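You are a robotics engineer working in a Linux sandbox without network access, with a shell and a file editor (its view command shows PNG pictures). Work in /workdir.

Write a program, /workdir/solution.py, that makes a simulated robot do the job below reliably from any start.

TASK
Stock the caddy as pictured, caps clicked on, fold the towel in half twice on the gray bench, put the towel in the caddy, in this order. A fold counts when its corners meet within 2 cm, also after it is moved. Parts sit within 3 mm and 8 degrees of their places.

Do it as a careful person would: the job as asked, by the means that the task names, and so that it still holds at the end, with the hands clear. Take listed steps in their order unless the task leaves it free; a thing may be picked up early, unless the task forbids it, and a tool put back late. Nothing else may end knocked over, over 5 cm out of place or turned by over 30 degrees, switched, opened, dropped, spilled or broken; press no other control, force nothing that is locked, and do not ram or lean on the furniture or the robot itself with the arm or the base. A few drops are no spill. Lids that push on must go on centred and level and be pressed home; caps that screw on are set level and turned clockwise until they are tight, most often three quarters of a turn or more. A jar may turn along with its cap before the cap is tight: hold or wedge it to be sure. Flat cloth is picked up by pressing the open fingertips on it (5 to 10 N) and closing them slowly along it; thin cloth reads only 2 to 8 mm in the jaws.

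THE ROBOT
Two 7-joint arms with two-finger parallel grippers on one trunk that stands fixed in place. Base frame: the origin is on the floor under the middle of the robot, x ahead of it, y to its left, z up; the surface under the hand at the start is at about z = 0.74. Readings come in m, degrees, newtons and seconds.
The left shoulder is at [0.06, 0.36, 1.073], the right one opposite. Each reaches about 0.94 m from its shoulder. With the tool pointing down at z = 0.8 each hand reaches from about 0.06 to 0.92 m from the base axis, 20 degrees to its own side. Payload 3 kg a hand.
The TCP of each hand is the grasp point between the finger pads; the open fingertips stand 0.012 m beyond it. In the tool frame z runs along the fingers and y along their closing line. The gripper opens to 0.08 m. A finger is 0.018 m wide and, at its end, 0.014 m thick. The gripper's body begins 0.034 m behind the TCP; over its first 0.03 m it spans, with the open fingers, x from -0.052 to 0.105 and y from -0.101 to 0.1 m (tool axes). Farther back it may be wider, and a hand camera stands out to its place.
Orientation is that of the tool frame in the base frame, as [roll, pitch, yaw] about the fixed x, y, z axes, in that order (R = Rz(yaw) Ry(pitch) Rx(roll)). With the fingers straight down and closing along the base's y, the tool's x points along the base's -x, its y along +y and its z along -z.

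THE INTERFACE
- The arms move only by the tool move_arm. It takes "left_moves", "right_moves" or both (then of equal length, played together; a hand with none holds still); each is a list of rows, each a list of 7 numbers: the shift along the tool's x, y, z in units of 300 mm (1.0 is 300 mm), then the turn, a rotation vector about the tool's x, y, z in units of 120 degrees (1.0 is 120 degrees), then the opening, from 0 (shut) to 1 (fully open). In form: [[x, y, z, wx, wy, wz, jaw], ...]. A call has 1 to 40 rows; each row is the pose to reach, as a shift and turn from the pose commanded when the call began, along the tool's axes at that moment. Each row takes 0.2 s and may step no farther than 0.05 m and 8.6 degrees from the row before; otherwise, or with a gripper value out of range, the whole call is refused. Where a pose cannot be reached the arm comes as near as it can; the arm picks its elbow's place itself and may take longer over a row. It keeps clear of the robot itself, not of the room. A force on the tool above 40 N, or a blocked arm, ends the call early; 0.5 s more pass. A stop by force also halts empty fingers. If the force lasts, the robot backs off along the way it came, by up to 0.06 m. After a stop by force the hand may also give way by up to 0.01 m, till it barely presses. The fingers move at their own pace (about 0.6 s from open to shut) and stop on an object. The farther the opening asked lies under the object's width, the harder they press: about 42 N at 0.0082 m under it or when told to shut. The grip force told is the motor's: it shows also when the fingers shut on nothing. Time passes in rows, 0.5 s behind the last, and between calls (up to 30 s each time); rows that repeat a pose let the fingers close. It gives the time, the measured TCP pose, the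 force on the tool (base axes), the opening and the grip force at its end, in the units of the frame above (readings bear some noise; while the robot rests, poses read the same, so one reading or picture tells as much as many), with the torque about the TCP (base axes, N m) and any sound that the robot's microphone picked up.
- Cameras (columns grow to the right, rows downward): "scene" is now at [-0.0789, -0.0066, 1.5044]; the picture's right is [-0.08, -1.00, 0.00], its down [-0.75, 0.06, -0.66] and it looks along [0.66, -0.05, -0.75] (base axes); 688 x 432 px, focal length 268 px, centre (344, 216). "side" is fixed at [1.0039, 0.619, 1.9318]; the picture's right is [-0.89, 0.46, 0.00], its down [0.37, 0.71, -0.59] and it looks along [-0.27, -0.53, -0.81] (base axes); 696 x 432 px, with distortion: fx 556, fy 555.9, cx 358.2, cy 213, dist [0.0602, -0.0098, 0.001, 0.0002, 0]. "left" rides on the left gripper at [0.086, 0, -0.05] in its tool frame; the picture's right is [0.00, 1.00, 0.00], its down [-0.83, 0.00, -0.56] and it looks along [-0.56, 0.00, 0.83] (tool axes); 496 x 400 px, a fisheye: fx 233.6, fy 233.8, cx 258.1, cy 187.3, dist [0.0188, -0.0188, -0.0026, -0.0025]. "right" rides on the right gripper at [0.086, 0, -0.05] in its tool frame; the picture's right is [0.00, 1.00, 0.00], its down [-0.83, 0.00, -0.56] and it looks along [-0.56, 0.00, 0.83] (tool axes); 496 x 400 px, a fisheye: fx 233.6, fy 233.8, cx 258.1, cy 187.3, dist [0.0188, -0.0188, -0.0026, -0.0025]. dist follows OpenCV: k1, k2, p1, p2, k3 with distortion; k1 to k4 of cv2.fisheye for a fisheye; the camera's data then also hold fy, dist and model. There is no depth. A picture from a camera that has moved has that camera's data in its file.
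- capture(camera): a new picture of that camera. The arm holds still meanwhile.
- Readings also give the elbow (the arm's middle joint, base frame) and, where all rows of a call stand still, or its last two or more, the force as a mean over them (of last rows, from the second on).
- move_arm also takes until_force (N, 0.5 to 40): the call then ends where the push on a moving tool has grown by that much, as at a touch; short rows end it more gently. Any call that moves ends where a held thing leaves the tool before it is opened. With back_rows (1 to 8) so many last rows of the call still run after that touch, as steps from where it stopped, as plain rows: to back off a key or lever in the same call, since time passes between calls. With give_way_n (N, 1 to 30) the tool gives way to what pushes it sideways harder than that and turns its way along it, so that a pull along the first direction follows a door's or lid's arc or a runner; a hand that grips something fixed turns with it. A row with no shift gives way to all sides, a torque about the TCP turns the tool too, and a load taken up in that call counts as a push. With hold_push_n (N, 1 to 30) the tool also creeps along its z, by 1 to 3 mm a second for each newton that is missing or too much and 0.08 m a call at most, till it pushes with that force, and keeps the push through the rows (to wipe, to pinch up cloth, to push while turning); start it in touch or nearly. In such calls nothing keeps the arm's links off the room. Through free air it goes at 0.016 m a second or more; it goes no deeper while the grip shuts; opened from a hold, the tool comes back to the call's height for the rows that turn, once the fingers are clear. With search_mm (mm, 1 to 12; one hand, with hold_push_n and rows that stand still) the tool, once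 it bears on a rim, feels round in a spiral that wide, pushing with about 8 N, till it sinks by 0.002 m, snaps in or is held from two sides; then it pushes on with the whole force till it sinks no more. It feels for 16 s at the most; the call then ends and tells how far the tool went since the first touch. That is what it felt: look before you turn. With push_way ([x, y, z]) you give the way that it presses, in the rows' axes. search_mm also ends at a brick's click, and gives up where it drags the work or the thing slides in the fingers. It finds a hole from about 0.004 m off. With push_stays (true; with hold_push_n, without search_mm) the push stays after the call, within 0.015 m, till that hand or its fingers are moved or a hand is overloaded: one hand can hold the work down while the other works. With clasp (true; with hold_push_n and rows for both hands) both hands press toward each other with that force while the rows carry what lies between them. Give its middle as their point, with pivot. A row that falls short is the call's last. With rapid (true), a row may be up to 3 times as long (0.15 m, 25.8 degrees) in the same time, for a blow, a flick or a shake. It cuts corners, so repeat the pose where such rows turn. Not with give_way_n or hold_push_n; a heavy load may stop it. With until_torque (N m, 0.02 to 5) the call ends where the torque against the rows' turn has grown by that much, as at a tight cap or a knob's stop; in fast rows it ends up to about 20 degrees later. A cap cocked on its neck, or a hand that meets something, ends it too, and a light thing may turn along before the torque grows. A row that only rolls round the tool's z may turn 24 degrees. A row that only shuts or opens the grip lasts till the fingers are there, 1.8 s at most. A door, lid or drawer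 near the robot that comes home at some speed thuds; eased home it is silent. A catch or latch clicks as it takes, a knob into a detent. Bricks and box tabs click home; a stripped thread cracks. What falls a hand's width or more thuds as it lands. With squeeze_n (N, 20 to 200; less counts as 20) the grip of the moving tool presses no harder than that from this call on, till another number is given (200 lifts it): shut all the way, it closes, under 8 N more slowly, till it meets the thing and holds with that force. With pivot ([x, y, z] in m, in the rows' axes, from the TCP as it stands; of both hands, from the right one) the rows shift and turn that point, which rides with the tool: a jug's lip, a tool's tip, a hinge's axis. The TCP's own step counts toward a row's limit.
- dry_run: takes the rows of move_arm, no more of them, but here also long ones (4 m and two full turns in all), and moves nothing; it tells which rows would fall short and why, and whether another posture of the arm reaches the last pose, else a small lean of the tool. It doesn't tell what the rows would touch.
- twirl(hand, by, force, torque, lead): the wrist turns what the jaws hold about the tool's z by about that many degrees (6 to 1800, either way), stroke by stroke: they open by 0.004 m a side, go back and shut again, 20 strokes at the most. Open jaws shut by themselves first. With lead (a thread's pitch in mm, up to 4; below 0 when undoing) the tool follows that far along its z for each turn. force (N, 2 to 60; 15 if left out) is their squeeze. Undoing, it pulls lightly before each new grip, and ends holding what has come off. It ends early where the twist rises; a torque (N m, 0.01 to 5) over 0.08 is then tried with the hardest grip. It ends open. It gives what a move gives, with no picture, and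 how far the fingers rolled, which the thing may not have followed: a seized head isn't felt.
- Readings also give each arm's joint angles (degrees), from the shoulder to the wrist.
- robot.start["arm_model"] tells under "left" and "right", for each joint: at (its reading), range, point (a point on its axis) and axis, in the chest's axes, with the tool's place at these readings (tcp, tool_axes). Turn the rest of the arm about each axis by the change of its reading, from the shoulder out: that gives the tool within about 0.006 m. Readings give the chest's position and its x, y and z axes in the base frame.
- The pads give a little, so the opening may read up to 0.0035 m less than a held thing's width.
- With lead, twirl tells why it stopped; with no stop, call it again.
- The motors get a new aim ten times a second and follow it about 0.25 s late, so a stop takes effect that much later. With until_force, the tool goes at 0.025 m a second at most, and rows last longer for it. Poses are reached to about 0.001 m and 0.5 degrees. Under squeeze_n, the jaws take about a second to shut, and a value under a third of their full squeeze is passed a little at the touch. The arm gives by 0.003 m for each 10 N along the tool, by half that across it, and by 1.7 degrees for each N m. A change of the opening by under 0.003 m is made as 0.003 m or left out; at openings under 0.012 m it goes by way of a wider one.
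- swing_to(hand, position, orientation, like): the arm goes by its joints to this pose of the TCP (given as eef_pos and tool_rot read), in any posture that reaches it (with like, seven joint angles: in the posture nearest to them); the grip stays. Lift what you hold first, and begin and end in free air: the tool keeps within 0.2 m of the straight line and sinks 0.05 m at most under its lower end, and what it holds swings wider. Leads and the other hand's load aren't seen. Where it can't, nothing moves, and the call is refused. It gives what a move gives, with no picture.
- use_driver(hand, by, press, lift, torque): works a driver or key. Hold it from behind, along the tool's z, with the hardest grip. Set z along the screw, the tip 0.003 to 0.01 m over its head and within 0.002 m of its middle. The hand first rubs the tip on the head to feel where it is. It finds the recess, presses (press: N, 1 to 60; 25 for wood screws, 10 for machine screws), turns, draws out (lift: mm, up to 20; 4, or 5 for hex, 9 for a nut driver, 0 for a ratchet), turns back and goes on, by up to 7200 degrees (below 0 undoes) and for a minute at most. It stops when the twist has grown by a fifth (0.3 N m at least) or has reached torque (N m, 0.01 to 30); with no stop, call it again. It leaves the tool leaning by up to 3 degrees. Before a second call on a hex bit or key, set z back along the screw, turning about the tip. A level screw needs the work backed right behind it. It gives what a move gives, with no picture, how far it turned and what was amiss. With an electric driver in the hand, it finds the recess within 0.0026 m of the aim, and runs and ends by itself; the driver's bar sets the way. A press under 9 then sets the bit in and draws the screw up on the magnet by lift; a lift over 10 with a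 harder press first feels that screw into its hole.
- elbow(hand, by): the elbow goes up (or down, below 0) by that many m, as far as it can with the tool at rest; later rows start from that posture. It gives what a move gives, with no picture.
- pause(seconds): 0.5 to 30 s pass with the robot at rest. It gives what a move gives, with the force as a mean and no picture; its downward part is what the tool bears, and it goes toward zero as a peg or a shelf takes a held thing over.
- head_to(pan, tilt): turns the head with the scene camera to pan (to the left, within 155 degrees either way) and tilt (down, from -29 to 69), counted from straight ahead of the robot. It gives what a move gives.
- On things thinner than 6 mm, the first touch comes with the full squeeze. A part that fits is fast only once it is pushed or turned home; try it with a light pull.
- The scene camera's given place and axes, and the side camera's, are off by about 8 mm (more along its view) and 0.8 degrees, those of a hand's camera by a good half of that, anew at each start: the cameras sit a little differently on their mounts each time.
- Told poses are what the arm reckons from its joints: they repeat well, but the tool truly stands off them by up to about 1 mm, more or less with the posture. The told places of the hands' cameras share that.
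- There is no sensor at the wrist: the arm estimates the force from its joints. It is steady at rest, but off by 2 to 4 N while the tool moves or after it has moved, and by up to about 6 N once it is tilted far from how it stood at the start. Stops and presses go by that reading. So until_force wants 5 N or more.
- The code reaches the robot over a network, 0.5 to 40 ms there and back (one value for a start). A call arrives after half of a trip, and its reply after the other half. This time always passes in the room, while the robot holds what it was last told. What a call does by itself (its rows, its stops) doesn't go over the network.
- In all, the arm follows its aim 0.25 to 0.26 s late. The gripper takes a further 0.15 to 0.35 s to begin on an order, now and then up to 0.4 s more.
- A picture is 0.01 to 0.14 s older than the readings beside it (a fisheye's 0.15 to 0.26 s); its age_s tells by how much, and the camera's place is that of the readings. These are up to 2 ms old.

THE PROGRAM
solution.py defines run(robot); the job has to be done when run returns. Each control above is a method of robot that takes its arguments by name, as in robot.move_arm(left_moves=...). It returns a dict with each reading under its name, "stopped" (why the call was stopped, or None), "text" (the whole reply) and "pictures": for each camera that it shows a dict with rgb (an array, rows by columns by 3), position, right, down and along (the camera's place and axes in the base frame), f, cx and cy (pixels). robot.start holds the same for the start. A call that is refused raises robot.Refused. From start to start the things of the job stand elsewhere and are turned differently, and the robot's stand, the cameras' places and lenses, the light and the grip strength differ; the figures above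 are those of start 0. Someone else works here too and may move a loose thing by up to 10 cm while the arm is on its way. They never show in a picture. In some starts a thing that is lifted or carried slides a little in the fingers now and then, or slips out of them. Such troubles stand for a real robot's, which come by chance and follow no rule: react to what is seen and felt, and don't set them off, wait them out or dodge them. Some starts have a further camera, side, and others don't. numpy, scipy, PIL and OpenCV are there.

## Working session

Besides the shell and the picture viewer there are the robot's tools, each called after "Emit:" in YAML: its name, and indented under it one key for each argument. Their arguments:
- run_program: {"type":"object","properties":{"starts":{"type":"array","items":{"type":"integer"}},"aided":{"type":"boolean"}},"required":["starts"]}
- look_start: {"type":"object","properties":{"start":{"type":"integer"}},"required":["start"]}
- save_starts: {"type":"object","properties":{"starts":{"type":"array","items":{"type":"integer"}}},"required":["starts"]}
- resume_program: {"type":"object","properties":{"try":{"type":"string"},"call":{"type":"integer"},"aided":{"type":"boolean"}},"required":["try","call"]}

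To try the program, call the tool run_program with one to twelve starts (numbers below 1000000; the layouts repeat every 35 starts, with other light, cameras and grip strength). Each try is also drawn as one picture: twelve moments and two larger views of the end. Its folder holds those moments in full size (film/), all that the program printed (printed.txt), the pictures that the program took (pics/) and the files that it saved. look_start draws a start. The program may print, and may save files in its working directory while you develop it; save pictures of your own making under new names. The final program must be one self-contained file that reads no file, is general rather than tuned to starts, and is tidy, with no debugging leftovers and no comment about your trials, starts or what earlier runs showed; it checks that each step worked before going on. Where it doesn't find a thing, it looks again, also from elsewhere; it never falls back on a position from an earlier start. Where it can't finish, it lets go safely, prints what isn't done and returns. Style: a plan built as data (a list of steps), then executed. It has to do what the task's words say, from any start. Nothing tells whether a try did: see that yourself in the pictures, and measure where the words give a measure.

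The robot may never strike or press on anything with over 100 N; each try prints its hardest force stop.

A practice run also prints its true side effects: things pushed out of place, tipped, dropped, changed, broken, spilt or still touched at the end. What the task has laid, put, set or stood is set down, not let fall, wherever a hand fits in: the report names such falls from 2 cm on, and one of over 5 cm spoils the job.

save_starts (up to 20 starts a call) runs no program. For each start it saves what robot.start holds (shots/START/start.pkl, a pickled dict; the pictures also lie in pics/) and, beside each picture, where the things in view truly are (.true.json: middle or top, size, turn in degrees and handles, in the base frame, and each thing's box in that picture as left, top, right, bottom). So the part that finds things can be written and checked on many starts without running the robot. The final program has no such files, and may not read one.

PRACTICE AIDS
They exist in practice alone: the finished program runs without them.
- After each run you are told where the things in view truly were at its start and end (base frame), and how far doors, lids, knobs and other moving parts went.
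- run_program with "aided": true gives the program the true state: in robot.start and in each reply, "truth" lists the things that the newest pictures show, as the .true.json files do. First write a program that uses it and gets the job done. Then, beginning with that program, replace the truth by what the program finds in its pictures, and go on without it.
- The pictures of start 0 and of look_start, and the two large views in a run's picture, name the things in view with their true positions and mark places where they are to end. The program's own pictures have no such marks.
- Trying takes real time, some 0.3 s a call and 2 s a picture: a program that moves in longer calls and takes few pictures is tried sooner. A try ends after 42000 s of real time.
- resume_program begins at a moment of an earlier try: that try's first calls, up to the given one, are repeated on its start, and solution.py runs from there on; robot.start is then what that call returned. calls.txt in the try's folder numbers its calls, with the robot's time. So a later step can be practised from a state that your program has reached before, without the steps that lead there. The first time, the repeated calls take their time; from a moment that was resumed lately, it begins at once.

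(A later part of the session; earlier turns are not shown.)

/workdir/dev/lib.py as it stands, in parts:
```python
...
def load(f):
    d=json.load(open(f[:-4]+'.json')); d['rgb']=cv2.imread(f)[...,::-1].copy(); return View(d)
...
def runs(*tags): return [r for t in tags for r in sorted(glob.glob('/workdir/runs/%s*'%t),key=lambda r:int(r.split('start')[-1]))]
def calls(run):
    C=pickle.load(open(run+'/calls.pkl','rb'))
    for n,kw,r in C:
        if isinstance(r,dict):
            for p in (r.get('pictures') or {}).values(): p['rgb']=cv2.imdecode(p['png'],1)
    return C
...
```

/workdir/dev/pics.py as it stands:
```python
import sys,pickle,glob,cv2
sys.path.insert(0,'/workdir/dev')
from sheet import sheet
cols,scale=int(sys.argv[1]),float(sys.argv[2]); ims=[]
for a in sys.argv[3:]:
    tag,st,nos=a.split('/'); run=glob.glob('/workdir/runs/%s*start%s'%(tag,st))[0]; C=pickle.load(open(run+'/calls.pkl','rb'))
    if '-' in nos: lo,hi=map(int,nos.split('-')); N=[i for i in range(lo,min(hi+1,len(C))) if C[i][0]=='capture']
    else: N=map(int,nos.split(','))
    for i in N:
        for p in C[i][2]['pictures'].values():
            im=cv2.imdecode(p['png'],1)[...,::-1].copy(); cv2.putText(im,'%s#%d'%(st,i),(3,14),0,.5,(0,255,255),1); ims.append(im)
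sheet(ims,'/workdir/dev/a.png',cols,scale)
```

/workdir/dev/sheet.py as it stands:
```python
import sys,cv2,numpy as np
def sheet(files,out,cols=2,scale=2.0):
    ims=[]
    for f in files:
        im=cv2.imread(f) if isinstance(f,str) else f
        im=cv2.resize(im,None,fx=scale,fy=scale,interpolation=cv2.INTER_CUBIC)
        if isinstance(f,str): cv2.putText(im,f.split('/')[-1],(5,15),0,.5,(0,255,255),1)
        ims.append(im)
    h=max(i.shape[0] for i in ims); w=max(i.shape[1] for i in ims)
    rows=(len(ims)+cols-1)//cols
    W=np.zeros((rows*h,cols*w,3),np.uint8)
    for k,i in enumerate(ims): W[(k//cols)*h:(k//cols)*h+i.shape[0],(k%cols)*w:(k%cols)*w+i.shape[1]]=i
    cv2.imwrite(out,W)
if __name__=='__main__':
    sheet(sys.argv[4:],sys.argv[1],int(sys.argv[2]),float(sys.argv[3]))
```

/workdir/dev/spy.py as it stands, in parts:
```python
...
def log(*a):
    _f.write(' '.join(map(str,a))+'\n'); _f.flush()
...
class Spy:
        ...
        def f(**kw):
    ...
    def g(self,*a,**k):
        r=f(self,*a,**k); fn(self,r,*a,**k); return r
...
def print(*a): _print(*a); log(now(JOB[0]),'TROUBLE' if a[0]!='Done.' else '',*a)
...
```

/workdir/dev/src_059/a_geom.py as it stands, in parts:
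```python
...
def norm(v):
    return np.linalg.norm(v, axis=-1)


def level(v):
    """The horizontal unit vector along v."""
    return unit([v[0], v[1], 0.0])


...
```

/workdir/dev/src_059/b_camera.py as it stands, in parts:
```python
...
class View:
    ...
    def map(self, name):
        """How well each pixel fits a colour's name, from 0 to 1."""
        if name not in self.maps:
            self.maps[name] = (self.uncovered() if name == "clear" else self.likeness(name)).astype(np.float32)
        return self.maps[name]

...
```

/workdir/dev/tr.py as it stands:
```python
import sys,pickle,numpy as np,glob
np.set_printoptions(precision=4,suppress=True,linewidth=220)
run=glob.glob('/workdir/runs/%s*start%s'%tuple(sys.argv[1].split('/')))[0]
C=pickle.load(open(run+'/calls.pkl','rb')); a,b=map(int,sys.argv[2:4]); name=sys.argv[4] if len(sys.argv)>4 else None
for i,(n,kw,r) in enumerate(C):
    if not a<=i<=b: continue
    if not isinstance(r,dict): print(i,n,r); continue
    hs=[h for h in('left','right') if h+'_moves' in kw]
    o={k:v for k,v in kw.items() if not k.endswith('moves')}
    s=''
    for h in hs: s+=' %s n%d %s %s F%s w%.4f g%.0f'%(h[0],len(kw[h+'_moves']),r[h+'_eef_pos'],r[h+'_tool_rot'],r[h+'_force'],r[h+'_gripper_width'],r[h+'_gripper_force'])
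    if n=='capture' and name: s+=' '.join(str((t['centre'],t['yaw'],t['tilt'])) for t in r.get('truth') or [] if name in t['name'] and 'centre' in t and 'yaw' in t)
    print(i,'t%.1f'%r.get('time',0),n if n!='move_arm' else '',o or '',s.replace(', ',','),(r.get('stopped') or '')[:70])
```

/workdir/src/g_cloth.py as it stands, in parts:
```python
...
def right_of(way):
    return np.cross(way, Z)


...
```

Emit:
run_program:
  starts: [2,4,5,6,9,10,11,14,15,16,17,20]
  aided: true

```text
start 2: the program ran to its end; ended at 781 s after 433 calls; force stops 0; side effects: none; picture: runs/060_start2/film.png
truly, at the start (base frame, m): polish bottle middle [0.542, 0.203, 0.795], turned 128.0 degrees; cleaner bottle middle [0.465, 0.093, 0.795], turned -19.0 degrees; red buffing block middle [0.437, 0.203, 0.782], turned 6.0 degrees; blue buffing block middle [0.639, 0.206, 0.782], turned -40.0 degrees; black bottle cap middle [0.411, 0.057, 0.748], turned -31.0 degrees; black bottle cap middle [0.638, 0.056, 0.748], turned -152.0 degrees; towel middle [0.567, -0.17, 0.741], its own corners [[0.393, 0.009, 0.741], [0.392, -0.333, 0.741], [0.733, -0.343, 0.741], [0.734, 0.001, 0.741]], 100% lying open; gray bench top [0.747, -0.17, 0.74], turned 90.0 degrees; caddy top [0.581, -0.5, 0.746], turned -90.0 degrees; care goods board middle [0.527, 0.15, 0.746], turned -90.0 degrees; towel tub middle [0.809, 0.333, 0.77], turned -80.0 degrees; caddy middle [0.552, -0.5, 0.752], turned -90.0 degrees
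truly, at the end (base frame, m): polish bottle middle [0.428, -0.412, 0.789], turned -90.0 degrees; cleaner bottle middle [0.429, -0.471, 0.789], turned -90.0 degrees; red buffing block middle [0.429, -0.529, 0.776], turned -90.0 degrees; blue buffing block middle [0.43, -0.587, 0.776], turned -90.0 degrees; black bottle cap middle [0.429, -0.471, 0.83], turned -80.0 degrees; black bottle cap middle [0.428, -0.412, 0.83], turned 146.0 degrees; towel middle [0.574, -0.238, 0.746], its own corners [[0.591, -0.124, 0.753], [0.584, -0.132, 0.741], [0.589, -0.125, 0.742], [0.595, -0.122, 0.745]], 27% lying open; gray bench top [0.747, -0.17, 0.74], turned 90.0 degrees; caddy top [0.581, -0.5, 0.746], turned -90.0 degrees; caddy middle [0.552, -0.5, 0.752], turned -90.0 degrees; care kit leaflet middle [0.895, -0.254, 0.873], turned -83.0 degrees
stock the cleaner bottle: the cleaner bottle is not in the grip
draw it into the caddy: the towel is not in the grip
draw it into the caddy: the towel is not in the grip
draw it into the caddy: the towel is not in the grip
draw it into the caddy: the towel has not come along
Not done: draw it into the caddy, lay it flat in the bay

start 4: the program ran to its end; ended at 577 s after 304 calls; force stops 0; side effects: none; picture: runs/060_start4/film.png
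truly, at the start (base frame, m): polish bottle middle [0.477, 0.108, 0.795], turned -7.0 degrees; cleaner bottle middle [0.641, 0.073, 0.795], turned -121.0 degrees; red buffing block middle [0.501, 0.03, 0.782], turned 31.0 degrees; blue buffing block middle [0.66, 0.195, 0.77], turned -91.0 degrees; black bottle cap middle [0.448, 0.194, 0.748], turned -67.0 degrees; black bottle cap middle [0.394, 0.192, 0.748], turned -125.0 degrees; towel middle [0.567, -0.22, 0.741], its own corners [[0.393, -0.041, 0.741], [0.392, -0.383, 0.741], [0.733, -0.393, 0.741], [0.734, -0.049, 0.741]], 100% lying open; gray bench top [0.747, -0.22, 0.74], turned 90.0 degrees; caddy top [0.581, -0.55, 0.746], turned -90.0 degrees; caddy middle [0.552, -0.55, 0.752], turned -90.0 degrees; care goods board middle [0.527, 0.1, 0.746], turned -90.0 degrees
truly, at the end (base frame, m): polish bottle middle [0.43, -0.462, 0.789], turned -89.0 degrees; cleaner bottle middle [0.43, -0.52, 0.789], turned -91.0 degrees; red buffing block middle [0.43, -0.579, 0.776], turned 90.0 degrees; blue buffing block middle [0.43, -0.638, 0.776], turned -90.0 degrees; black bottle cap middle [0.43, -0.52, 0.83], turned -106.0 degrees; black bottle cap middle [0.43, -0.462, 0.83], turned 146.0 degrees; towel middle [0.583, -0.555, 0.751], its own corners [[0.5, -0.481, 0.76], [0.497, -0.488, 0.747], [0.496, -0.479, 0.748], [0.502, -0.468, 0.751]], 27% lying open; gray bench top [0.747, -0.22, 0.74], turned 90.0 degrees; caddy top [0.581, -0.55, 0.746], turned -90.0 degrees; caddy middle [0.552, -0.55, 0.752], turned -90.0 degrees
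Done.

start 5: the program ran to its end; ended at 756 s after 417 calls; force stops 0; side effects: none; picture: runs/060_start5/film.png
truly, at the start (base frame, m): polish bottle middle [0.563, 0.303, 0.758], turned 2.0 degrees; cleaner bottle middle [0.701, 0.112, 0.758], turned -89.0 degrees; red buffing block middle [0.475, 0.017, 0.753], turned 2.0 degrees; blue buffing block middle [0.668, 0.22, 0.752], turned 91.0 degrees; black bottle cap middle [0.412, 0.159, 0.76], turned 133.0 degrees; black bottle cap middle [0.541, 0.106, 0.76], turned 161.0 degrees; towel middle [0.567, -0.17, 0.741], its own corners [[0.393, 0.009, 0.741], [0.392, -0.333, 0.741], [0.733, -0.343, 0.741], [0.734, 0.001, 0.741]], 100% lying open; gray bench top [0.747, -0.17, 0.74], turned 90.0 degrees; caddy top [0.581, -0.5, 0.746], turned -90.0 degrees; care goods board middle [0.515, 0.148, 0.746], turned -88.0 degrees; caddy middle [0.552, -0.5, 0.752], turned -90.0 degrees; towel tub middle [0.839, 0.292, 0.77], turned -114.0 degrees
truly, at the end (base frame, m): polish bottle middle [0.43, -0.412, 0.789], turned -92.0 degrees; cleaner bottle middle [0.43, -0.47, 0.789], turned -89.0 degrees; red buffing block middle [0.429, -0.53, 0.776], turned 90.0 degrees; blue buffing block middle [0.429, -0.588, 0.776], turned -90.0 degrees; black bottle cap middle [0.43, -0.412, 0.83], turned 0.0 degrees; black bottle cap middle [0.43, -0.47, 0.83], turned 113.0 degrees; towel middle [0.583, -0.505, 0.751], its own corners [[0.503, -0.428, 0.761], [0.497, -0.437, 0.747], [0.497, -0.428, 0.748], [0.502, -0.418, 0.752]], 27% lying open; gray bench top [0.747, -0.17, 0.74], turned 90.0 degrees; caddy top [0.581, -0.5, 0.746], turned -90.0 degrees; caddy middle [0.552, -0.5, 0.752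], turned -90.0 degrees
stock the blue block: the blue block is not in the grip
Done.

start 6: the program ran to its end; ended at 763 s after 416 calls; force stops 0; side effects: none; picture: runs/060_start6/film.png
truly, at the start (base frame, m): polish bottle middle [0.532, 0.162, 0.795], turned 10.0 degrees; cleaner bottle middle [0.602, 0.245, 0.758], turned -10.0 degrees; red buffing block middle [0.353, 0.044, 0.782], turned 90.0 degrees; blue buffing block middle [0.445, 0.093, 0.782], turned 37.0 degrees; black bottle cap middle [0.368, 0.193, 0.753], turned -4.0 degrees; black bottle cap middle [0.366, 0.103, 0.76], turned 134.0 degrees; towel middle [0.517, -0.22, 0.741], its own corners [[0.343, -0.041, 0.741], [0.342, -0.383, 0.741], [0.683, -0.393, 0.741], [0.684, -0.049, 0.741]], 100% lying open; gray bench top [0.697, -0.22, 0.74], turned 90.0 degrees; caddy top [0.531, -0.55, 0.746], turned -90.0 degrees; care goods board middle [0.471, 0.101, 0.746], turned -90.0 degrees; caddy middle [0.502, -0.55, 0.752], turned -90.0 degrees; towel tub middle [0.765, 0.282, 0.77], turned -92.0 degrees
truly, at the end (base frame, m): polish bottle middle [0.379, -0.462, 0.789], turned -92.0 degrees; cleaner bottle middle [0.379, -0.519, 0.789], turned -90.0 degrees; red buffing block middle [0.38, -0.58, 0.776], turned 90.0 degrees; blue buffing block middle [0.38, -0.637, 0.776], turned 90.0 degrees; black bottle cap middle [0.379, -0.462, 0.83], turned -146.0 degrees; black bottle cap middle [0.379, -0.519, 0.83], turned 53.0 degrees; towel middle [0.526, -0.55, 0.751], its own corners [[0.444, -0.469, 0.756], [0.44, -0.477, 0.748], [0.443, -0.474, 0.749], [0.45, -0.462, 0.748]], 26% lying open; gray bench top [0.697, -0.22, 0.74], turned 90.0 degrees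; caddy top [0.531, -0.55, 0.746], turned -90.0 degrees; caddy middle [0.502, -0.55, 0.752], turned -90.0 degrees
cap the cleaner bottle: the second cap is not in the grip
Done.

start 9: the program ran to its end; ended at 851 s after 466 calls; force stops 0; side effects: none; picture: runs/060_start9/film.png
truly, at the start (base frame, m): polish bottle middle [0.606, -0.011, 0.759], turned -1.0 degrees; cleaner bottle middle [0.711, 0.123, 0.758], turned -91.0 degrees; red buffing block middle [0.507, 0.228, 0.782], turned -15.0 degrees; blue buffing block middle [0.506, 0.13, 0.782], turned 61.0 degrees; black bottle cap middle [0.408, 0.203, 0.76], turned -133.0 degrees; black bottle cap middle [0.463, 0.026, 0.748], turned 7.0 degrees; towel middle [0.567, -0.17, 0.741], its own corners [[0.393, 0.009, 0.741], [0.392, -0.333, 0.741], [0.733, -0.343, 0.741], [0.734, 0.001, 0.741]], 100% lying open; gray bench top [0.747, -0.17, 0.74], turned 90.0 degrees; caddy top [0.581, -0.5, 0.746], turned -90.0 degrees; care goods board middle [0.527, 0.15, 0.746], turned -90.0 degrees; caddy middle [0.552, -0.5, 0.752], turned -90.0 degrees; towel tub middle [0.723, 0.331, 0.77], turned -84.0 degrees
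truly, at the end (base frame, m): polish bottle middle [0.43, -0.413, 0.789], turned -92.0 degrees; cleaner bottle middle [0.43, -0.47, 0.789], turned -90.0 degrees; red buffing block middle [0.429, -0.531, 0.776], turned -90.0 degrees; blue buffing block middle [0.43, -0.588, 0.776], turned -90.0 degrees; black bottle cap middle [0.43, -0.47, 0.83], turned 165.0 degrees; black bottle cap middle [0.43, -0.413, 0.83], turned -141.0 degrees; towel middle [0.581, -0.502, 0.751], its own corners [[0.496, -0.422, 0.761], [0.5, -0.43, 0.747], [0.501, -0.423, 0.748], [0.505, -0.418, 0.757]], 26% lying open; gray bench top [0.747, -0.17, 0.74], turned 90.0 degrees; caddy top [0.582, -0.5, 0.746], turned -90.0 degrees; caddy middle [0.553, -0.5, 0.752], turned -90.0 degrees
stock the polish bottle: the polish bottle is not in the grip
Done.

start 10: the program ran to its end; ended at 643 s after 352 calls; force stops 0; side effects: none; picture: runs/060_start10/film.png
truly, at the start (base frame, m): polish bottle middle [0.719, 0.169, 0.758], turned -97.0 degrees; cleaner bottle middle [0.631, 0.105, 0.795], turned -117.0 degrees; red buffing block middle [0.561, 0.199, 0.782], turned 172.0 degrees; blue buffing block middle [0.485, 0.212, 0.782], turned -113.0 degrees; black bottle cap middle [0.426, 0.064, 0.748], turned -146.0 degrees; black bottle cap middle [0.364, 0.193, 0.748], turned -43.0 degrees; towel middle [0.567, -0.17, 0.741], its own corners [[0.393, 0.009, 0.741], [0.392, -0.333, 0.741], [0.733, -0.343, 0.741], [0.734, 0.001, 0.741]], 100% lying open; gray bench top [0.747, -0.17, 0.74], turned 90.0 degrees; caddy top [0.581, -0.5, 0.746], turned -90.0 degrees; caddy middle [0.552, -0.5, 0.752], turned -90.0 degrees; care goods board middle [0.529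, 0.151, 0.746], turned -94.0 degrees; towel tub middle [0.763, 0.345, 0.77], turned -85.0 degrees; care kit leaflet middle [0.912, -0.139, 0.873], turned -84.0 degrees
truly, at the end (base frame, m): polish bottle middle [0.429, -0.411, 0.789], turned -87.0 degrees; cleaner bottle middle [0.43, -0.469, 0.789], turned -89.0 degrees; red buffing block middle [0.43, -0.53, 0.776], turned 90.0 degrees; blue buffing block middle [0.429, -0.587, 0.776], turned -90.0 degrees; black bottle cap middle [0.429, -0.411, 0.83], turned 172.0 degrees; black bottle cap middle [0.43, -0.469, 0.83], turned -137.0 degrees; towel middle [0.579, -0.504, 0.751], its own corners [[0.498, -0.428, 0.762], [0.493, -0.436, 0.747], [0.495, -0.427, 0.748], [0.499, -0.417, 0.751]], 26% lying open; gray bench top [0.747, -0.17, 0.74], turned 90.0 degrees; caddy top [0.581, -0.5, 0.746], turned -90.0 degrees; caddy middle [0.552, -0.5, 0.752], turned -90.0 degrees
Done.

start 11: the program ran to its end; ended at 633 s after 369 calls; force stops 0; side effects: none; picture: runs/060_start11/film.png
truly, at the start (base frame, m): polish bottle middle [0.669, 0.039, 0.759], turned 180.0 degrees; cleaner bottle middle [0.639, 0.349, 0.758], turned 179.0 degrees; red buffing block middle [0.558, 0.27, 0.782], turned 86.0 degrees; blue buffing block middle [0.51, 0.202, 0.782], turned -157.0 degrees; black bottle cap middle [0.665, 0.165, 0.76], turned -170.0 degrees; black bottle cap middle [0.502, 0.125, 0.76], turned 39.0 degrees; towel middle [0.617, -0.121, 0.741], its own corners [[0.443, 0.059, 0.741], [0.442, -0.283, 0.741], [0.783, -0.293, 0.741], [0.784, 0.05, 0.741]], 100% lying open; gray bench top [0.797, -0.12, 0.74], turned 90.0 degrees; caddy top [0.631, -0.45, 0.746], turned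 -90.0 degrees; care goods board middle [0.577, 0.2, 0.746], turned -90.0 degrees; caddy middle [0.602, -0.45, 0.752], turned -90.0 degrees
truly, at the end (base frame, m): polish bottle middle [0.479, -0.362, 0.789], turned -90.0 degrees; cleaner bottle middle [0.48, -0.42, 0.789], turned -89.0 degrees; red buffing block middle [0.48, -0.48, 0.776], turned 90.0 degrees; blue buffing block middle [0.48, -0.538, 0.776], turned -90.0 degrees; black bottle cap middle [0.479, -0.362, 0.83], turned -146.0 degrees; black bottle cap middle [0.48, -0.42, 0.83], turned -1.0 degrees; towel middle [0.631, -0.453, 0.751], its own corners [[0.546, -0.381, 0.762], [0.546, -0.385, 0.747], [0.545, -0.375, 0.748], [0.551, -0.368, 0.751]], 28% lying open; gray bench top [0.797, -0.12, 0.74], turned 90.0 degrees; caddy top [0.631, -0.45, 0.746], turned -90.0 degrees; caddy middle [0.602, -0.45, 0.752], turned -90.0 degrees
Done.

start 14: the program ran to its end; ended at 707 s after 399 calls; force stops 0; side effects: none; picture: runs/060_start14/film.png
truly, at the start (base frame, m): polish bottle middle [0.532, 0.217, 0.795], turned 83.0 degrees; cleaner bottle middle [0.62, 0.242, 0.795], turned -33.0 degrees; red buffing block middle [0.512, 0.166, 0.782], turned -172.0 degrees; blue buffing block middle [0.541, 0.098, 0.782], turned -124.0 degrees; black bottle cap middle [0.384, 0.226, 0.753], turned -98.0 degrees; black bottle cap middle [0.402, 0.147, 0.76], turned 61.0 degrees; towel middle [0.567, -0.17, 0.741], its own corners [[0.393, 0.009, 0.741], [0.392, -0.333, 0.741], [0.733, -0.343, 0.741], [0.734, 0.001, 0.741]], 100% lying open; gray bench top [0.747, -0.17, 0.74], turned 90.0 degrees; caddy top [0.581, -0.5, 0.746], turned -90.0 degrees; caddy middle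 [0.552, -0.5, 0.752], turned -90.0 degrees; care goods board middle [0.52, 0.175, 0.746], turned -96.0 degrees
truly, at the end (base frame, m): polish bottle middle [0.43, -0.412, 0.789], turned -89.0 degrees; cleaner bottle middle [0.429, -0.471, 0.789], turned -90.0 degrees; red buffing block middle [0.429, -0.53, 0.776], turned -90.0 degrees; blue buffing block middle [0.43, -0.588, 0.776], turned -90.0 degrees; black bottle cap middle [0.43, -0.412, 0.83], turned 58.0 degrees; black bottle cap middle [0.429, -0.471, 0.83], turned 41.0 degrees; towel middle [0.582, -0.5, 0.752], its own corners [[0.507, -0.421, 0.761], [0.5, -0.421, 0.747], [0.5, -0.416, 0.749], [0.509, -0.416, 0.751]], 27% lying open; gray bench top [0.747, -0.17, 0.74], turned 90.0 degrees; caddy top [0.581, -0.5, 0.746], turned -90.0 degrees; caddy middle [0.552, -0.5, 0.752], turned -90.0 degrees; care kit leaflet middle [0.889, -0.224, 0.873], turned -96.0 degrees
Done.

start 15: the program ran to its end; ended at 643 s after 360 calls; force stops 0; side effects: none; picture: runs/060_start15/film.png
truly, at the start (base frame, m): polish bottle middle [0.624, 0.138, 0.795], turned -124.0 degrees; cleaner bottle middle [0.495, 0.158, 0.795], turned 26.0 degrees; red buffing block middle [0.66, 0.25, 0.782], turned -178.0 degrees; blue buffing block middle [0.735, 0.159, 0.752], turned 38.0 degrees; black bottle cap middle [0.517, 0.272, 0.76], turned 113.0 degrees; black bottle cap middle [0.471, 0.221, 0.76], turned 92.0 degrees; towel middle [0.617, -0.121, 0.741], its own corners [[0.443, 0.059, 0.741], [0.442, -0.283, 0.741], [0.783, -0.293, 0.741], [0.784, 0.05, 0.741]], 100% lying open; gray bench top [0.797, -0.12, 0.74], turned 90.0 degrees; caddy top [0.631, -0.45, 0.746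], turned -90.0 degrees; care goods board middle [0.577, 0.219, 0.746], turned -94.0 degrees; caddy middle [0.602, -0.45, 0.752], turned -90.0 degrees
truly, at the end (base frame, m): polish bottle middle [0.48, -0.363, 0.789], turned -89.0 degrees; cleaner bottle middle [0.48, -0.421, 0.789], turned -90.0 degrees; red buffing block middle [0.479, -0.48, 0.776], turned -90.0 degrees; blue buffing block middle [0.479, -0.539, 0.776], turned -90.0 degrees; black bottle cap middle [0.48, -0.421, 0.83], turned 67.0 degrees; black bottle cap middle [0.48, -0.363, 0.83], turned -34.0 degrees; towel middle [0.629, -0.454, 0.751], its own corners [[0.55, -0.381, 0.762], [0.542, -0.387, 0.747], [0.542, -0.377, 0.748], [0.554, -0.366, 0.75]], 27% lying open; gray bench top [0.797, -0.12, 0.74], turned 90.0 degrees; caddy top [0.631, -0.45, 0.746], turned -90.0 degrees; caddy middle [0.602, -0.45, 0.752], turned -90.0 degrees
Done.

start 16: the program ran to its end; ended at 717 s after 408 calls; force stops 0; side effects: none; picture: runs/060_start16/film.png
truly, at the start (base frame, m): polish bottle middle [0.585, 0.128, 0.795], turned -67.0 degrees; cleaner bottle middle [0.532, 0.054, 0.795], turned -122.0 degrees; red buffing block middle [0.656, 0.045, 0.752], turned 85.0 degrees; blue buffing block middle [0.528, 0.12, 0.782], turned 103.0 degrees; black bottle cap middle [0.348, 0.007, 0.748], turned -6.0 degrees; black bottle cap middle [0.368, 0.195, 0.753], turned 5.0 degrees; towel middle [0.517, -0.22, 0.741], its own corners [[0.343, -0.041, 0.741], [0.342, -0.383, 0.741], [0.683, -0.393, 0.741], [0.684, -0.049, 0.741]], 100% lying open; gray bench top [0.697, -0.22, 0.74], turned 90.0 degrees; caddy top [0.531, -0.55, 0.746], turned -90.0 degrees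; care goods board middle [0.478, 0.096, 0.746], turned -88.0 degrees; caddy middle [0.502, -0.55, 0.752], turned -90.0 degrees; towel tub middle [0.585, 0.296, 0.77], turned -91.0 degrees
truly, at the end (base frame, m): polish bottle middle [0.379, -0.463, 0.789], turned -89.0 degrees; cleaner bottle middle [0.38, -0.52, 0.789], turned -90.0 degrees; red buffing block middle [0.379, -0.581, 0.776], turned 90.0 degrees; blue buffing block middle [0.38, -0.637, 0.776], turned 90.0 degrees; black bottle cap middle [0.38, -0.52, 0.83], turned -31.0 degrees; black bottle cap middle [0.379, -0.463, 0.83], turned -81.0 degrees; towel middle [0.532, -0.554, 0.752], its own corners [[0.451, -0.472, 0.76], [0.448, -0.483, 0.747], [0.45, -0.475, 0.747], [0.46, -0.467, 0.752]], 26% lying open; gray bench top [0.697, -0.22, 0.74], turned 90.0 degrees; caddy top [0.531, -0.55, 0.746], turned -90.0 degrees; caddy middle [0.502, -0.55, 0.752], turned -90.0 degrees; towel tub middle [0.585, 0.296, 0.77], turned -91.0 degrees; care kit leaflet middle [0.849, -0.322, 0.873], turned -100.0 degrees
stock the red block: the red block is not in the grip
Done.

start 17: the program ran to its end; ended at 776 s after 423 calls; force stops 0; side effects: none; picture: runs/060_start17/film.png
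truly, at the start (base frame, m): polish bottle middle [0.59, 0.251, 0.795], turned 155.0 degrees; cleaner bottle middle [0.58, 0.124, 0.795], turned 169.0 degrees; red buffing block middle [0.431, 0.175, 0.782], turned -173.0 degrees; blue buffing block middle [0.512, 0.173, 0.782], turned -78.0 degrees; black bottle cap middle [0.389, 0.261, 0.76], turned 54.0 degrees; black bottle cap middle [0.39, 0.1, 0.753], turned -4.0 degrees; towel middle [0.517, -0.12, 0.741], its own corners [[0.343, 0.059, 0.741], [0.342, -0.283, 0.741], [0.683, -0.293, 0.741], [0.684, 0.051, 0.741]], 100% lying open; gray bench top [0.697, -0.12, 0.74], turned 90.0 degrees; caddy top [0.531, -0.45, 0.746], turned -90.0 degrees; caddy middle [0.502, -0.45, 0.752], turned -90.0 degrees; care goods board middle [0.477, 0.2, 0.746], turned -90.0 degrees; towel tub middle [0.646, 0.414, 0.77], turned -90.0 degrees; care kit leaflet middle [0.879, -0.061, 0.873], turned -81.0 degrees
truly, at the end (base frame, m): polish bottle middle [0.38, -0.362, 0.789], turned -91.0 degrees; cleaner bottle middle [0.379, -0.42, 0.789], turned -90.0 degrees; red buffing block middle [0.38, -0.48, 0.776], turned 90.0 degrees; blue buffing block middle [0.38, -0.537, 0.776], turned -90.0 degrees; black bottle cap middle [0.379, -0.42, 0.83], turned 48.0 degrees; black bottle cap middle [0.38, -0.362, 0.83], turned 35.0 degrees; towel middle [0.531, -0.451, 0.751], its own corners [[0.449, -0.372, 0.758], [0.447, -0.378, 0.747], [0.449, -0.37, 0.748], [0.456, -0.367, 0.751]], 26% lying open; gray bench top [0.697, -0.12, 0.74], turned 90.0 degrees; caddy top [0.531, -0.45, 0.746], turned -90.0 degrees; caddy middle [0.502, -0.45, 0.752], turned -90.0 degrees; towel tub middle [0.646, 0.414, 0.77], turned -90.0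 degrees; care goods board middle [0.477, 0.2, 0.746], turned -90.0 degrees
cap the cleaner bottle: the second cap is not in the grip
Done.

start 20: the program ran to its end; ended at 701 s after 392 calls; force stops 1, the hardest at 48 N; side effects: none; picture: runs/060_start20/film.png
truly, at the start (base frame, m): polish bottle middle [0.572, 0.31, 0.795], turned 170.0 degrees; cleaner bottle middle [0.566, 0.185, 0.795], turned -50.0 degrees; red buffing block middle [0.622, 0.287, 0.782], turned -108.0 degrees; blue buffing block middle [0.505, 0.193, 0.782], turned -127.0 degrees; black bottle cap middle [0.464, 0.264, 0.76], turned -95.0 degrees; black bottle cap middle [0.428, 0.18, 0.76], turned -155.0 degrees; towel middle [0.567, -0.07, 0.741], its own corners [[0.393, 0.109, 0.741], [0.392, -0.233, 0.741], [0.733, -0.243, 0.741], [0.734, 0.101, 0.741]], 100% lying open; gray bench top [0.747, -0.07, 0.74], turned 90.0 degrees; caddy top [0.581, -0.4, 0.746], turned -90.0 degrees; care goods board middle [0.523, 0.244, 0.746], turned -94.0 degrees; caddy middle [0.552, -0.4, 0.752], turned -90.0 degrees; towel tub middle [0.816, 0.407, 0.77], turned -100.0 degrees
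truly, at the end (base frame, m): polish bottle middle [0.429, -0.312, 0.789], turned -89.0 degrees; cleaner bottle middle [0.43, -0.369, 0.789], turned -90.0 degrees; red buffing block middle [0.429, -0.43, 0.776], turned -90.0 degrees; blue buffing block middle [0.429, -0.487, 0.776], turned -90.0 degrees; black bottle cap middle [0.43, -0.369, 0.83], turned -12.0 degrees; black bottle cap middle [0.429, -0.312, 0.83], turned -133.0 degrees; towel middle [0.581, -0.405, 0.751], its own corners [[0.497, -0.323, 0.758], [0.498, -0.342, 0.747], [0.499, -0.332, 0.748], [0.501, -0.314, 0.752]], 27% lying open; gray bench top [0.747, -0.07, 0.74], turned 90.0 degrees; caddy top [0.581, -0.4, 0.746], turned -90.0 degrees; caddy middle [0.552, -0.4, 0.752], turned -90.0 degrees; care goods board middle [0.523, 0.244, 0.746], turned -94.0 degrees
stock the cleaner bottle: the cleaner bottle is not in the grip
Done.
```

```bash
cd /workdir && cat > dev/cl.sh <<'E'
#!/bin/bash
for t in "$@"; do grep -h "^R " /workdir/runs/$t*/log.txt | sed 's/ iron\[[^]]*\]//g; s/ slid\[[^]]*\]//g; s/ grip w[0-9.]* in w[0-9.]*//; s/ rel\[[^]]*\]//; s/ swept\[[^]]*\]//; s/\.0\b//g; s/, /,/g; s/ open\[[^]]*\]//; s/mid\[\(b[-0-9,]*\) [^]]*\]/\1/; s/held\[\(b[-0-9,]*\) [^]]*\]/\1/;s/pinch//' | cut -c1-230; done
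E
chmod +x dev/cl.sh; dev/cl.sh 060; tail -32 runs/060_start2/log.txt | cut -c1-200 | grep -v "^R"
```

```text
R 10 strip[-20,20]@10 f1[-9,0 -12,4] [b2,4 w6.8,3.2] creep-5 b-5,5 b-5,5 flap[-19,5 -22,2 -10,3 z12,2 M23] END[-8,-5 -19,-6 -9,-2 z15,4 M20]
R 11 strip[-10,60]@5 f1[-8,-1 -10,6] [b6,4 w6,4] creep-5 b-3,4 b-3,4 flap[-13,4 -21,-2 -11,3 z14,3 M21] END[-4,-0 -17,-5 -10,1 z15,4 M18]
R 14 strip[-20,100]@35 f1[-7,-0 -9,3] [b5,4 w6.1,4.3] creep-4 b-2,4 b-2,4 flap[-11,0 -16,-4 -8,1 z13,3 M17] END[-0,-7 -5,-9 -5,0 z14,4 M16]
R 15 strip[-20,60]@10 f1[-9,3 -11,5] [b2,4 w6.5,5.2] creep-6 b-6,6 b-6,6 flap[-14,3 -25,-0 -10,5 z13,3 M25] END[-6,-8 -21,-11 -10,0 z15,3 M24]
R 16 strip[-30,40]@15 f1[-9,1 -12,-0] [b4,2 w6.6,4.2] creep-6 b-6,3 b-6,3 flap[-19,3 -21,-7 -9,1 z10,5 M23] END[-11,-3 -16,-11 -8,-2 z13,5 M21]
R 17 strip[-20,20]@10 f1[-9,-1 -11,1] [b5,3 w9.5,4] creep-4 b-3,2 b-4,2 flap[-12,5 -19,-1 -10,2 z11,4 M20] END[-6,-2 -11,-9 -8,-2 z11,4 M15]
R 2 strip[-30,100]@30 f1[-7,-2 -10,2] [b2,3 w3.6,3.7] creep-3 b-2,3 b-2,3 flap[-10,2 -15,2 -9,3 z12,4 M16]
R 20 strip[-10,-20]@5 f1[-8,2 -11,4] [b2,1 w8.8,4.2] creep-2 b-3,2 b-3,1 flap[-24,4 -28,1 -10,4 z11,4 M28] END[-19,1 -28,-3 -10,-1 z11,5 M29]
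R 4 strip[-20,40]@10 f1[-8,-1 -11,5] [b3,2 w7,3.7] creep-3 b-3,2 b-3,2 flap[-16,9 -23,5 -10,5 z12,4 M24] END[-7,-3 -20,-5 -9,1 z13,4 M21]
R 5 strip[-20,40]@10 f1[-8,3 -10,5] [b6,4 w8.6,3.1] creep-4 b-3,5 b-3,5 flap[-16,3 -22,5 -9,6 z13,6 M23] END[-9,-6 -19,-5 -9,0 z14,5 M20]
R 6 strip[10,100]@35 f1[-8,-3 -8,3] [b7,2 w4,10.8] creep-4 b2,6 b3,7 flap[-15,2 -21,3 -8,2 z10,1 M21] END[-8,-4 -15,-10 -3,-3 z8,0 M18]
R 9 strip[-40,20]@20 f1[-8,-1 -11,4] [b3,3 w8.7,4.9] creep-4 b-5,4 b-5,4 flap[-15,9 -19,2 -9,4 z11,9 M21] END[-8,4 -12,-5 -7,-1 z14,10 M17]
  #262 t427 move_arm stopped in row 5 (right hand): TOUCH; 
  #264 t429 move_arm stopped in row 4 (right hand): TOUCH; 
  #266 t433 move_arm stopped in row 12 (right hand): TOUCH; 
#266 t433 PROBES 3 push 0 True high -0.5
#268 t436   let go
    #271 follow_caddy q0.94 d[0.5,-0.7,0.1] 0.1° caddy e[0.2,-0.6,1.2] t0/0
    #271 check_seat q0.64 d[-0.1,1.2,0.1] 0.3° blue block e[-0.6,-0.8,0.2] t0/0
#277 t449   towel [338.6, 341.2, 340.1, 341.1] misfit 11 dir -1 1,-0 -1,0 0,-2 1,-1
  #287 t468 move_arm stopped in row 7 (left hand): TOUCH; 
  #288 t470 move_arm stopped in row 7 (right hand): TOUCH; 
#301 t511   towel [348.6, 167.6, 349.8, 169.3] misfit 12 dir 31 0,1 -2,0
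  #309 t531 move_arm stopped in row 8 (left hand): TOUCH; 
  #310 t534 move_arm stopped in row 10 (right hand): TOUCH; 
#325 t566   towel [170.2, 169.7, 159.4, 168.8] misfit 13 dir 29 2,0
  #330 t584 move_arm stopped in row 17 (right hand): TOUCH; 
  #340 t606 move_arm stopped in row 19 (right hand): TOUCH; 
#349 t626   towel [170.1, 165.2, 159.3, 168.7] misfit 13 dir -136 -3,-0
  #354 t635 move_arm stopped in row 14 (right hand): TOUCH; 
#355 t645 TROUBLE draw it into the caddy: the towel is not in the grip
#365 t660   towel [171.1, 171.3, 154.1, 170.2] misfit 18 dir -140 -3,1
  #370 t670 move_arm stopped in row 14 (right hand): TOUCH; 
#371 t679 TROUBLE draw it into the caddy: the towel is not in the grip
#381 t695   towel [170.3, 168.8, 158.5, 169.8] misfit 14 dir -141 -3,1
  #386 t704 move_arm stopped in row 14 (right hand): TOUCH; 
#387 t713 TROUBLE draw it into the caddy: the towel is not in the grip
#397 t728   towel [170.7, 169.2, 157.8, 169.9] misfit 14 dir -143 -3,1
  #402 t737 move_arm stopped in row 13 (right hand): TOUCH; 
#421 t781   towel [165.3, 163.7, 154.2, 164.9] misfit 18 dir -143 1,-2
#421 t781 TROUBLE draw it into the caddy: the towel has not come along
#421 t781 TROUBLE Not done: draw it into the caddy, lay it flat in the bay
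END calls 422 cpu 50
```

```bash
cd /workdir && python3 dev/tr.py 060/2 350 357 | cut -c1-200; python3 dev/tr.py 060/2 370 371 | cut -c1-200;  python3 dev/tr.py 060/2 386 387 | cut -c1-200; python3 dev/tr.py 060/2 402 407 | cut -c1-200; python3 dev/pics.py 3 0.8 060/2/346,349,352,368,400,412
```

```text
350 t629.7    r n13 [0.579,-0.3377,0.8193] [-179.9,0.2,-90.0] F[0.7,-3.0,-0.8] w0.0797 g0 
351 t630.7 pause {'seconds': 0.5}  
352 t0.0 capture {'camera': 'right'}  
353 t632.0    r n3 [0.5792,-0.3381,0.7752] [-179.9,0.1,-90.0] F[0.1,0.8,-2.1] w0.0797 g0 
354 t635.3  {'until_force': 5}  r n17 [0.5796,-0.3378,0.7523] [-179.9,0.1,-90.0] F[1.0,-1.7,-0.1] w0.0797 g0 stopped in row 14 (right hand): the force on the tool changed by as mu
355 t644.8  {'hold_push_n': 5, 'squeeze_n': 200}  r n15 [0.5789,-0.3379,0.7523] [180.0,0.0,-90.1] F[-0.5,-1.6,6.3] w0.0002 g0 
356 t645.6    r n1 [0.5789,-0.3379,0.7523] [180.0,0.0,-90.1] F[-0.4,-1.8,6.2] w0.0002 g0 
357 t648.4    r n4 [0.5789,-0.3378,0.7523] [180.0,0.0,-90.1] F[1.2,-0.8,0.2] w0.0581 g0 
370 t669.5  {'until_force': 5}  r n17 [0.5726,-0.338,0.7525] [-180.0,0.1,-89.8] F[-1.1,-1.2,0.5] w0.0801 g0 stopped in row 14 (right hand): the force on the tool changed by as mu
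371 t678.7  {'hold_push_n': 5, 'squeeze_n': 200}  r n15 [0.5719,-0.3378,0.7523] [-180.0,0.0,-89.8] F[-0.5,-2.2,6.4] w0.0002 g1 
386 t703.7  {'until_force': 5}  r n17 [0.5721,-0.3371,0.7523] [-180.0,0.0,-90.1] F[0.6,1.2,-1.1] w0.0801 g0 stopped in row 14 (right hand): the force on the tool changed by as mu
387 t712.9  {'hold_push_n': 5, 'squeeze_n': 200}  r n15 [0.572,-0.337,0.7523] [-180.0,0.0,-90.1] F[-0.8,1.7,5.4] w0.0009 g0 
402 t737.3  {'until_force': 5}  r n17 [0.5678,-0.3361,0.7523] [-180.0,-0.1,-90.2] F[0.3,-1.5,0.5] w0.0801 g0 stopped in row 13 (right hand): the force on the tool changed by as mu
403 t746.5  {'hold_push_n': 5, 'squeeze_n': 200}  r n15 [0.5682,-0.3367,0.7525] [-180.0,0.0,-90.2] F[0.4,0.0,6.5] w0.0019 g0 
404 t752.2    r n26 [0.6211,-0.5798,0.7699] [179.9,15.3,-69.8] F[-0.3,-1.0,-1.8] w0.0000 g32 
405 t754.2    r n4 [0.6214,-0.5798,0.7701] [179.9,15.2,-69.8] F[-0.1,-1.2,-1.7] w0.0604 g0 
406 t755.9    r n6 [0.621,-0.5794,0.8597] [179.9,-0.3,-70.1] F[1.0,-0.9,-2.2] w0.0604 g0 
407 t759.2    r n13 [0.6098,-0.4718,0.9619] [-179.9,-21.9,-134.7] F[0.4,-2.4,0.1] w0.0801 g0 
```

View /workdir/dev/a.png

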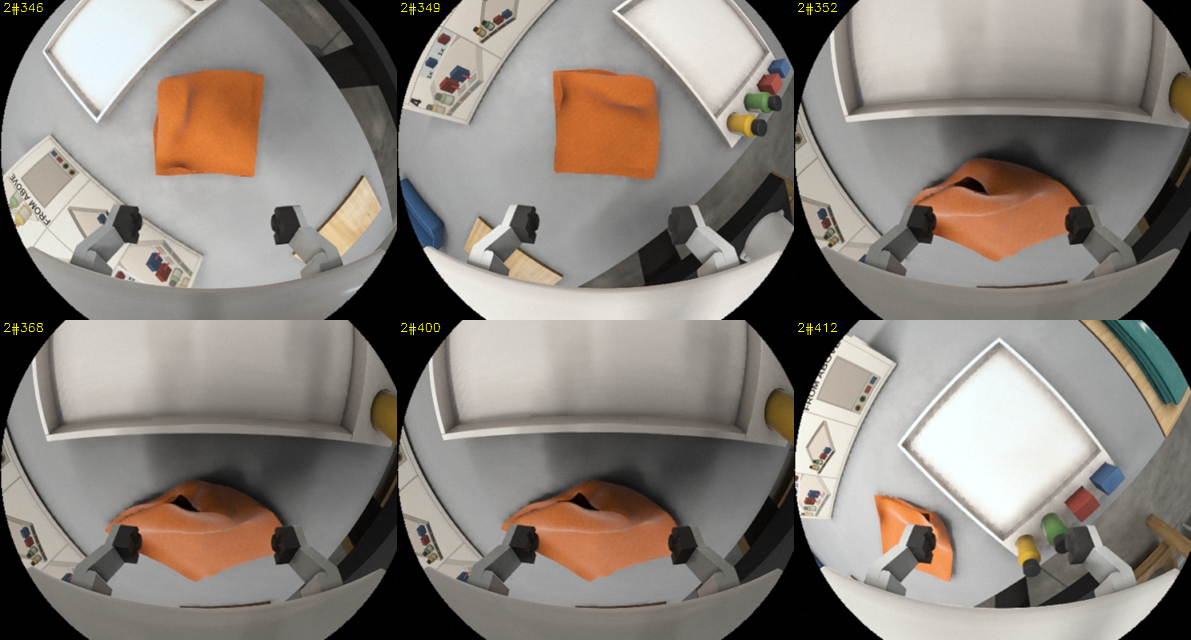

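```bash
cd /workdir && grep -h "^R " runs/05[4-9]*/log.txt runs/060*/log.txt | grep -o "grip w[0-9.]* in w[0-9.]*" | sed 's/grip w//; s/ in w/>/' | tr '\n' ' '; cat > dev/cs.py <<'E'
exec(open('/workdir/dev/lib.py').read())
import re
rows=[]
for run in runs(*sys.argv[1:]):
    R_=[l for l in open(run+'/log.txt') if l.startswith('R ')][0]
    m=re.search(r'flap\[(\S+) (\S+) (\S+) z',R_)
    if not m: continue
    ang=int(re.search(r'@(-?\d+)',R_)[1]); f=[tuple(map(float,g.split(','))) for g in m.groups()]
    C=pickle.load(open(run+'/calls.pkl','rb'))
    k=[i for i,c in enumerate(C) if c[1].get('hold_push_n')==10 and 'left_moves' in c[1] and 'squeeze_n' in c[1]][-1]
    def tw(i,step):
        while True:
            t=[t for t in (C[i][2].get('truth') or []) if t['name']=='towel'] if isinstance(C[i][2],dict) and C[i][0]=='capture' else []
            if t: return np.array(t[0]['own_corners']),i
            i+=step
    A,i0=tw(k,-1); B,i1=tw(k,1)
    r0=C[k-1][2]; r1=C[k][2]
    u=level(A[0]-A[1]) if (A[0]-A[1])[0]>0 else None
    if u is None: u=level(A[0]-A[1])
    e=right_of(u); p0=np.array(r0['right_eef_pos']); p1=np.array(r1['right_eef_pos'])
    d=lambda a,b:'%4.0f,%3.0f'%((a-b)@u*1000,(a-b)@e*1000)
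    j=[i for i in range(k+1,k+14) if C[i][0]=='move_arm']
    print(run.split('/')[-1][:3],run.split('start')[-1].rjust(3),'@%2d'%ang,'L%.0f'%(norm(A[0]-A[1])*1000),'c0-tcp',d(A[0],p0),'c3',d(A[3],p0),'drift',d(p1,p0),'after c0',d(B[0],p1),'c3',d(B[3],p1),'dt%.1f'%(r1['time']-r0['time']),'w%.1f'%(r1['right_gripper_width']*1000),'flap',f[0],f[1])
E
python3 dev/cs.py 059 060
```

```text
3.4>3.4 3.2>3.2 3.6>3.6 3.7>3.7 3.2>3.2 4.7>4.7 3.0>3.0 3.2>3.0 4.3>4.3 2.8>2.6 2.3>2.3 2.9>2.9 3.2>3.0 3.5>3.5 2.2>2.2 3.5>3.5 3.2>3.2 4.3>4.3 3.5>3.5 4.0>3.7 2.8>2.4 2.4>2.4 2.6>2.4 2.8>2.8 3.2>3.2 3.6>3.6 2.5>2.5 2.3>2.3 4.4>4.4 3.7>3.7 1.9>0.0 3.2>3.2 3.2>3.0 3.9>3.9 3.1>2.9 3.6>3.5 059   0 @20 L342 c0-tcp   22, 23 c3   15, 21 drift  -25, -1 after c0 -294, 26 c3 -300, 20 dt4.2 w4.6 flap (3.0, 0.0) (-1.0, -7.0)
059   3 @20 L342 c0-tcp   21, 27 c3   13, 26 drift  -27,  0 after c0 -302, 35 c3 -310, 33 dt3.8 w4.6 flap (-3.0, 11.0) (-11.0, 9.0)
059   8 @25 L343 c0-tcp   23, 26 c3   13, 26 drift  -25,  1 after c0 -298, 34 c3 -308, 29 dt3.7 w6.6 flap (-2.0, 4.0) (-8.0, -2.0)
059  12 @10 L341 c0-tcp   21, 27 c3   11, 29 drift  -26,  1 after c0 -297, 40 c3 -309, 38 dt4.2 w5.7 flap (-5.0, 10.0) (-11.0, 7.0)
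059  13 @35 L343 c0-tcp   23, 26 c3   14, 24 drift  -26, -1 after c0 -301, 34 c3 -308, 39 dt3.7 w3.1 flap (-24.0, 5.0) (-29.0, 9.0)
059  22 @20 L343 c0-tcp   22, 26 c3   13, 28 drift  -26, -1 after c0 -293, 39 c3 -294, 35 dt3.7 w6.3 flap (2.0, 9.0) (-2.0, 8.0)
059  23 @25 L341 c0-tcp   21, 23 c3   12, 25 drift  -26, -1 after c0 -296, 34 c3 -308, 33 dt3.5 w3.2 flap (-6.0, 7.0) (-12.0, 4.0)
059  24 @15 L343 c0-tcp   23, 25 c3   14, 23 drift  -26, -1 after c0 -306, 27 c3 -312, 29 dt3.7 w3.9 flap (-9.0, -3.0) (-12.0, -1.0)
059  25 @20 L343 c0-tcp   20, 27 c3   11, 25 drift  -25, -0 after c0 -291, 34 c3 -307, 23 dt3.9 w3.8 flap (-4.0, 2.0) (-8.0, -7.0)
059  28 @10 L342 c0-tcp   21, 27 c3   13, 29 drift  -26, -1 after c0 -304, 30 c3 -310, 25 dt3.7 w3.7 flap (-9.0, 1.0) (-12.0, -4.0)
059  33 @20 L342 c0-tcp   23, 26 c3   15, 28 drift  -27, -1 after c0 -295, 36 c3 -303, 38 dt3.5 w3.2 flap (-3.0, 7.0) (-9.0, 9.0)
059  34 @25 L340 c0-tcp   22, 25 c3   14, 28 drift  -26, -0 after c0 -300, 38 c3 -312, 37 dt3.7 w3.7 flap (-2.0, 13.0) (-10.0, 13.0)
060   2 @30 L342 c0-tcp   21, 25 c3   14, 23 drift  -26,  0 after c0 -167, 28 c3 -181, 31 dt3.8 w3.7 flap (-10.0, 2.0) (-15.0, 2.0)
060   4 @10 L341 c0-tcp   23, 25 c3   15, 24 drift  -26,  1 after c0 -168, 30 c3 -180, 23 dt3.8 w3.7 flap (-16.0, 9.0) (-23.0, 5.0)
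060   5 @10 L341 c0-tcp   20, 26 c3   13, 29 drift  -26, -1 after c0 -169, 32 c3 -188, 29 dt3.8 w3.1 flap (-16.0, 3.0) (-22.0, 5.0)
060   6 @35 L343 c0-tcp   22, 26 c3   14, 23 drift  -26, -2 after c0 -172, 25 c3 -181, 22 dt3.9 w10.8 flap (-15.0, 2.0) (-21.0, 3.0)
060   9 @20 L341 c0-tcp   23, 25 c3   15, 25 drift  -25, -1 after c0 -175, 33 c3 -176, 28 dt3.5 w4.9 flap (-15.0, 9.0) (-19.0, 2.0)
060  10 @10 L341 c0-tcp   22, 25 c3   13, 26 drift  -25,  0 after c0 -168, 31 c3 -187, 26 dt3.6 w3.2 flap (-19.0, 5.0) (-22.0, 2.0)
060  11 @ 5 L342 c0-tcp   19, 25 c3   11, 24 drift  -27, -0 after c0 -168, 31 c3 -181, 23 dt3.9 w4.0 flap (-13.0, 4.0) (-21.0, -2.0)
060  14 @35 L343 c0-tcp   20, 23 c3   13, 23 drift  -25, -0 after c0 -178, 28 c3 -182, 22 dt3.5 w4.3 flap (-11.0, 0.0) (-16.0, -4.0)
060  15 @10 L341 c0-tcp   22, 24 c3   14, 27 drift  -27, -0 after c0 -176, 30 c3 -180, 23 dt3.7 w5.2 flap (-14.0, 3.0) (-25.0, -0.0)
060  16 @15 L340 c0-tcp   20, 25 c3   12, 26 drift  -26, -1 after c0 -172, 30 c3 -181, 21 dt3.9 w4.2 flap (-19.0, 3.0) (-21.0, -7.0)
060  17 @10 L341 c0-tcp   21, 27 c3   12, 26 drift  -26, -1 after c0 -168, 32 c3 -182, 26 dt3.7 w4.0 flap (-12.0, 5.0) (-19.0, -1.0)
060  20 @ 5 L340 c0-tcp   22, 24 c3   14, 27 drift  -27, -1 after c0 -172, 32 c3 -178, 22 dt3.5 w4.2 flap (-24.0, 4.0) (-28.0, 1.0)
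```

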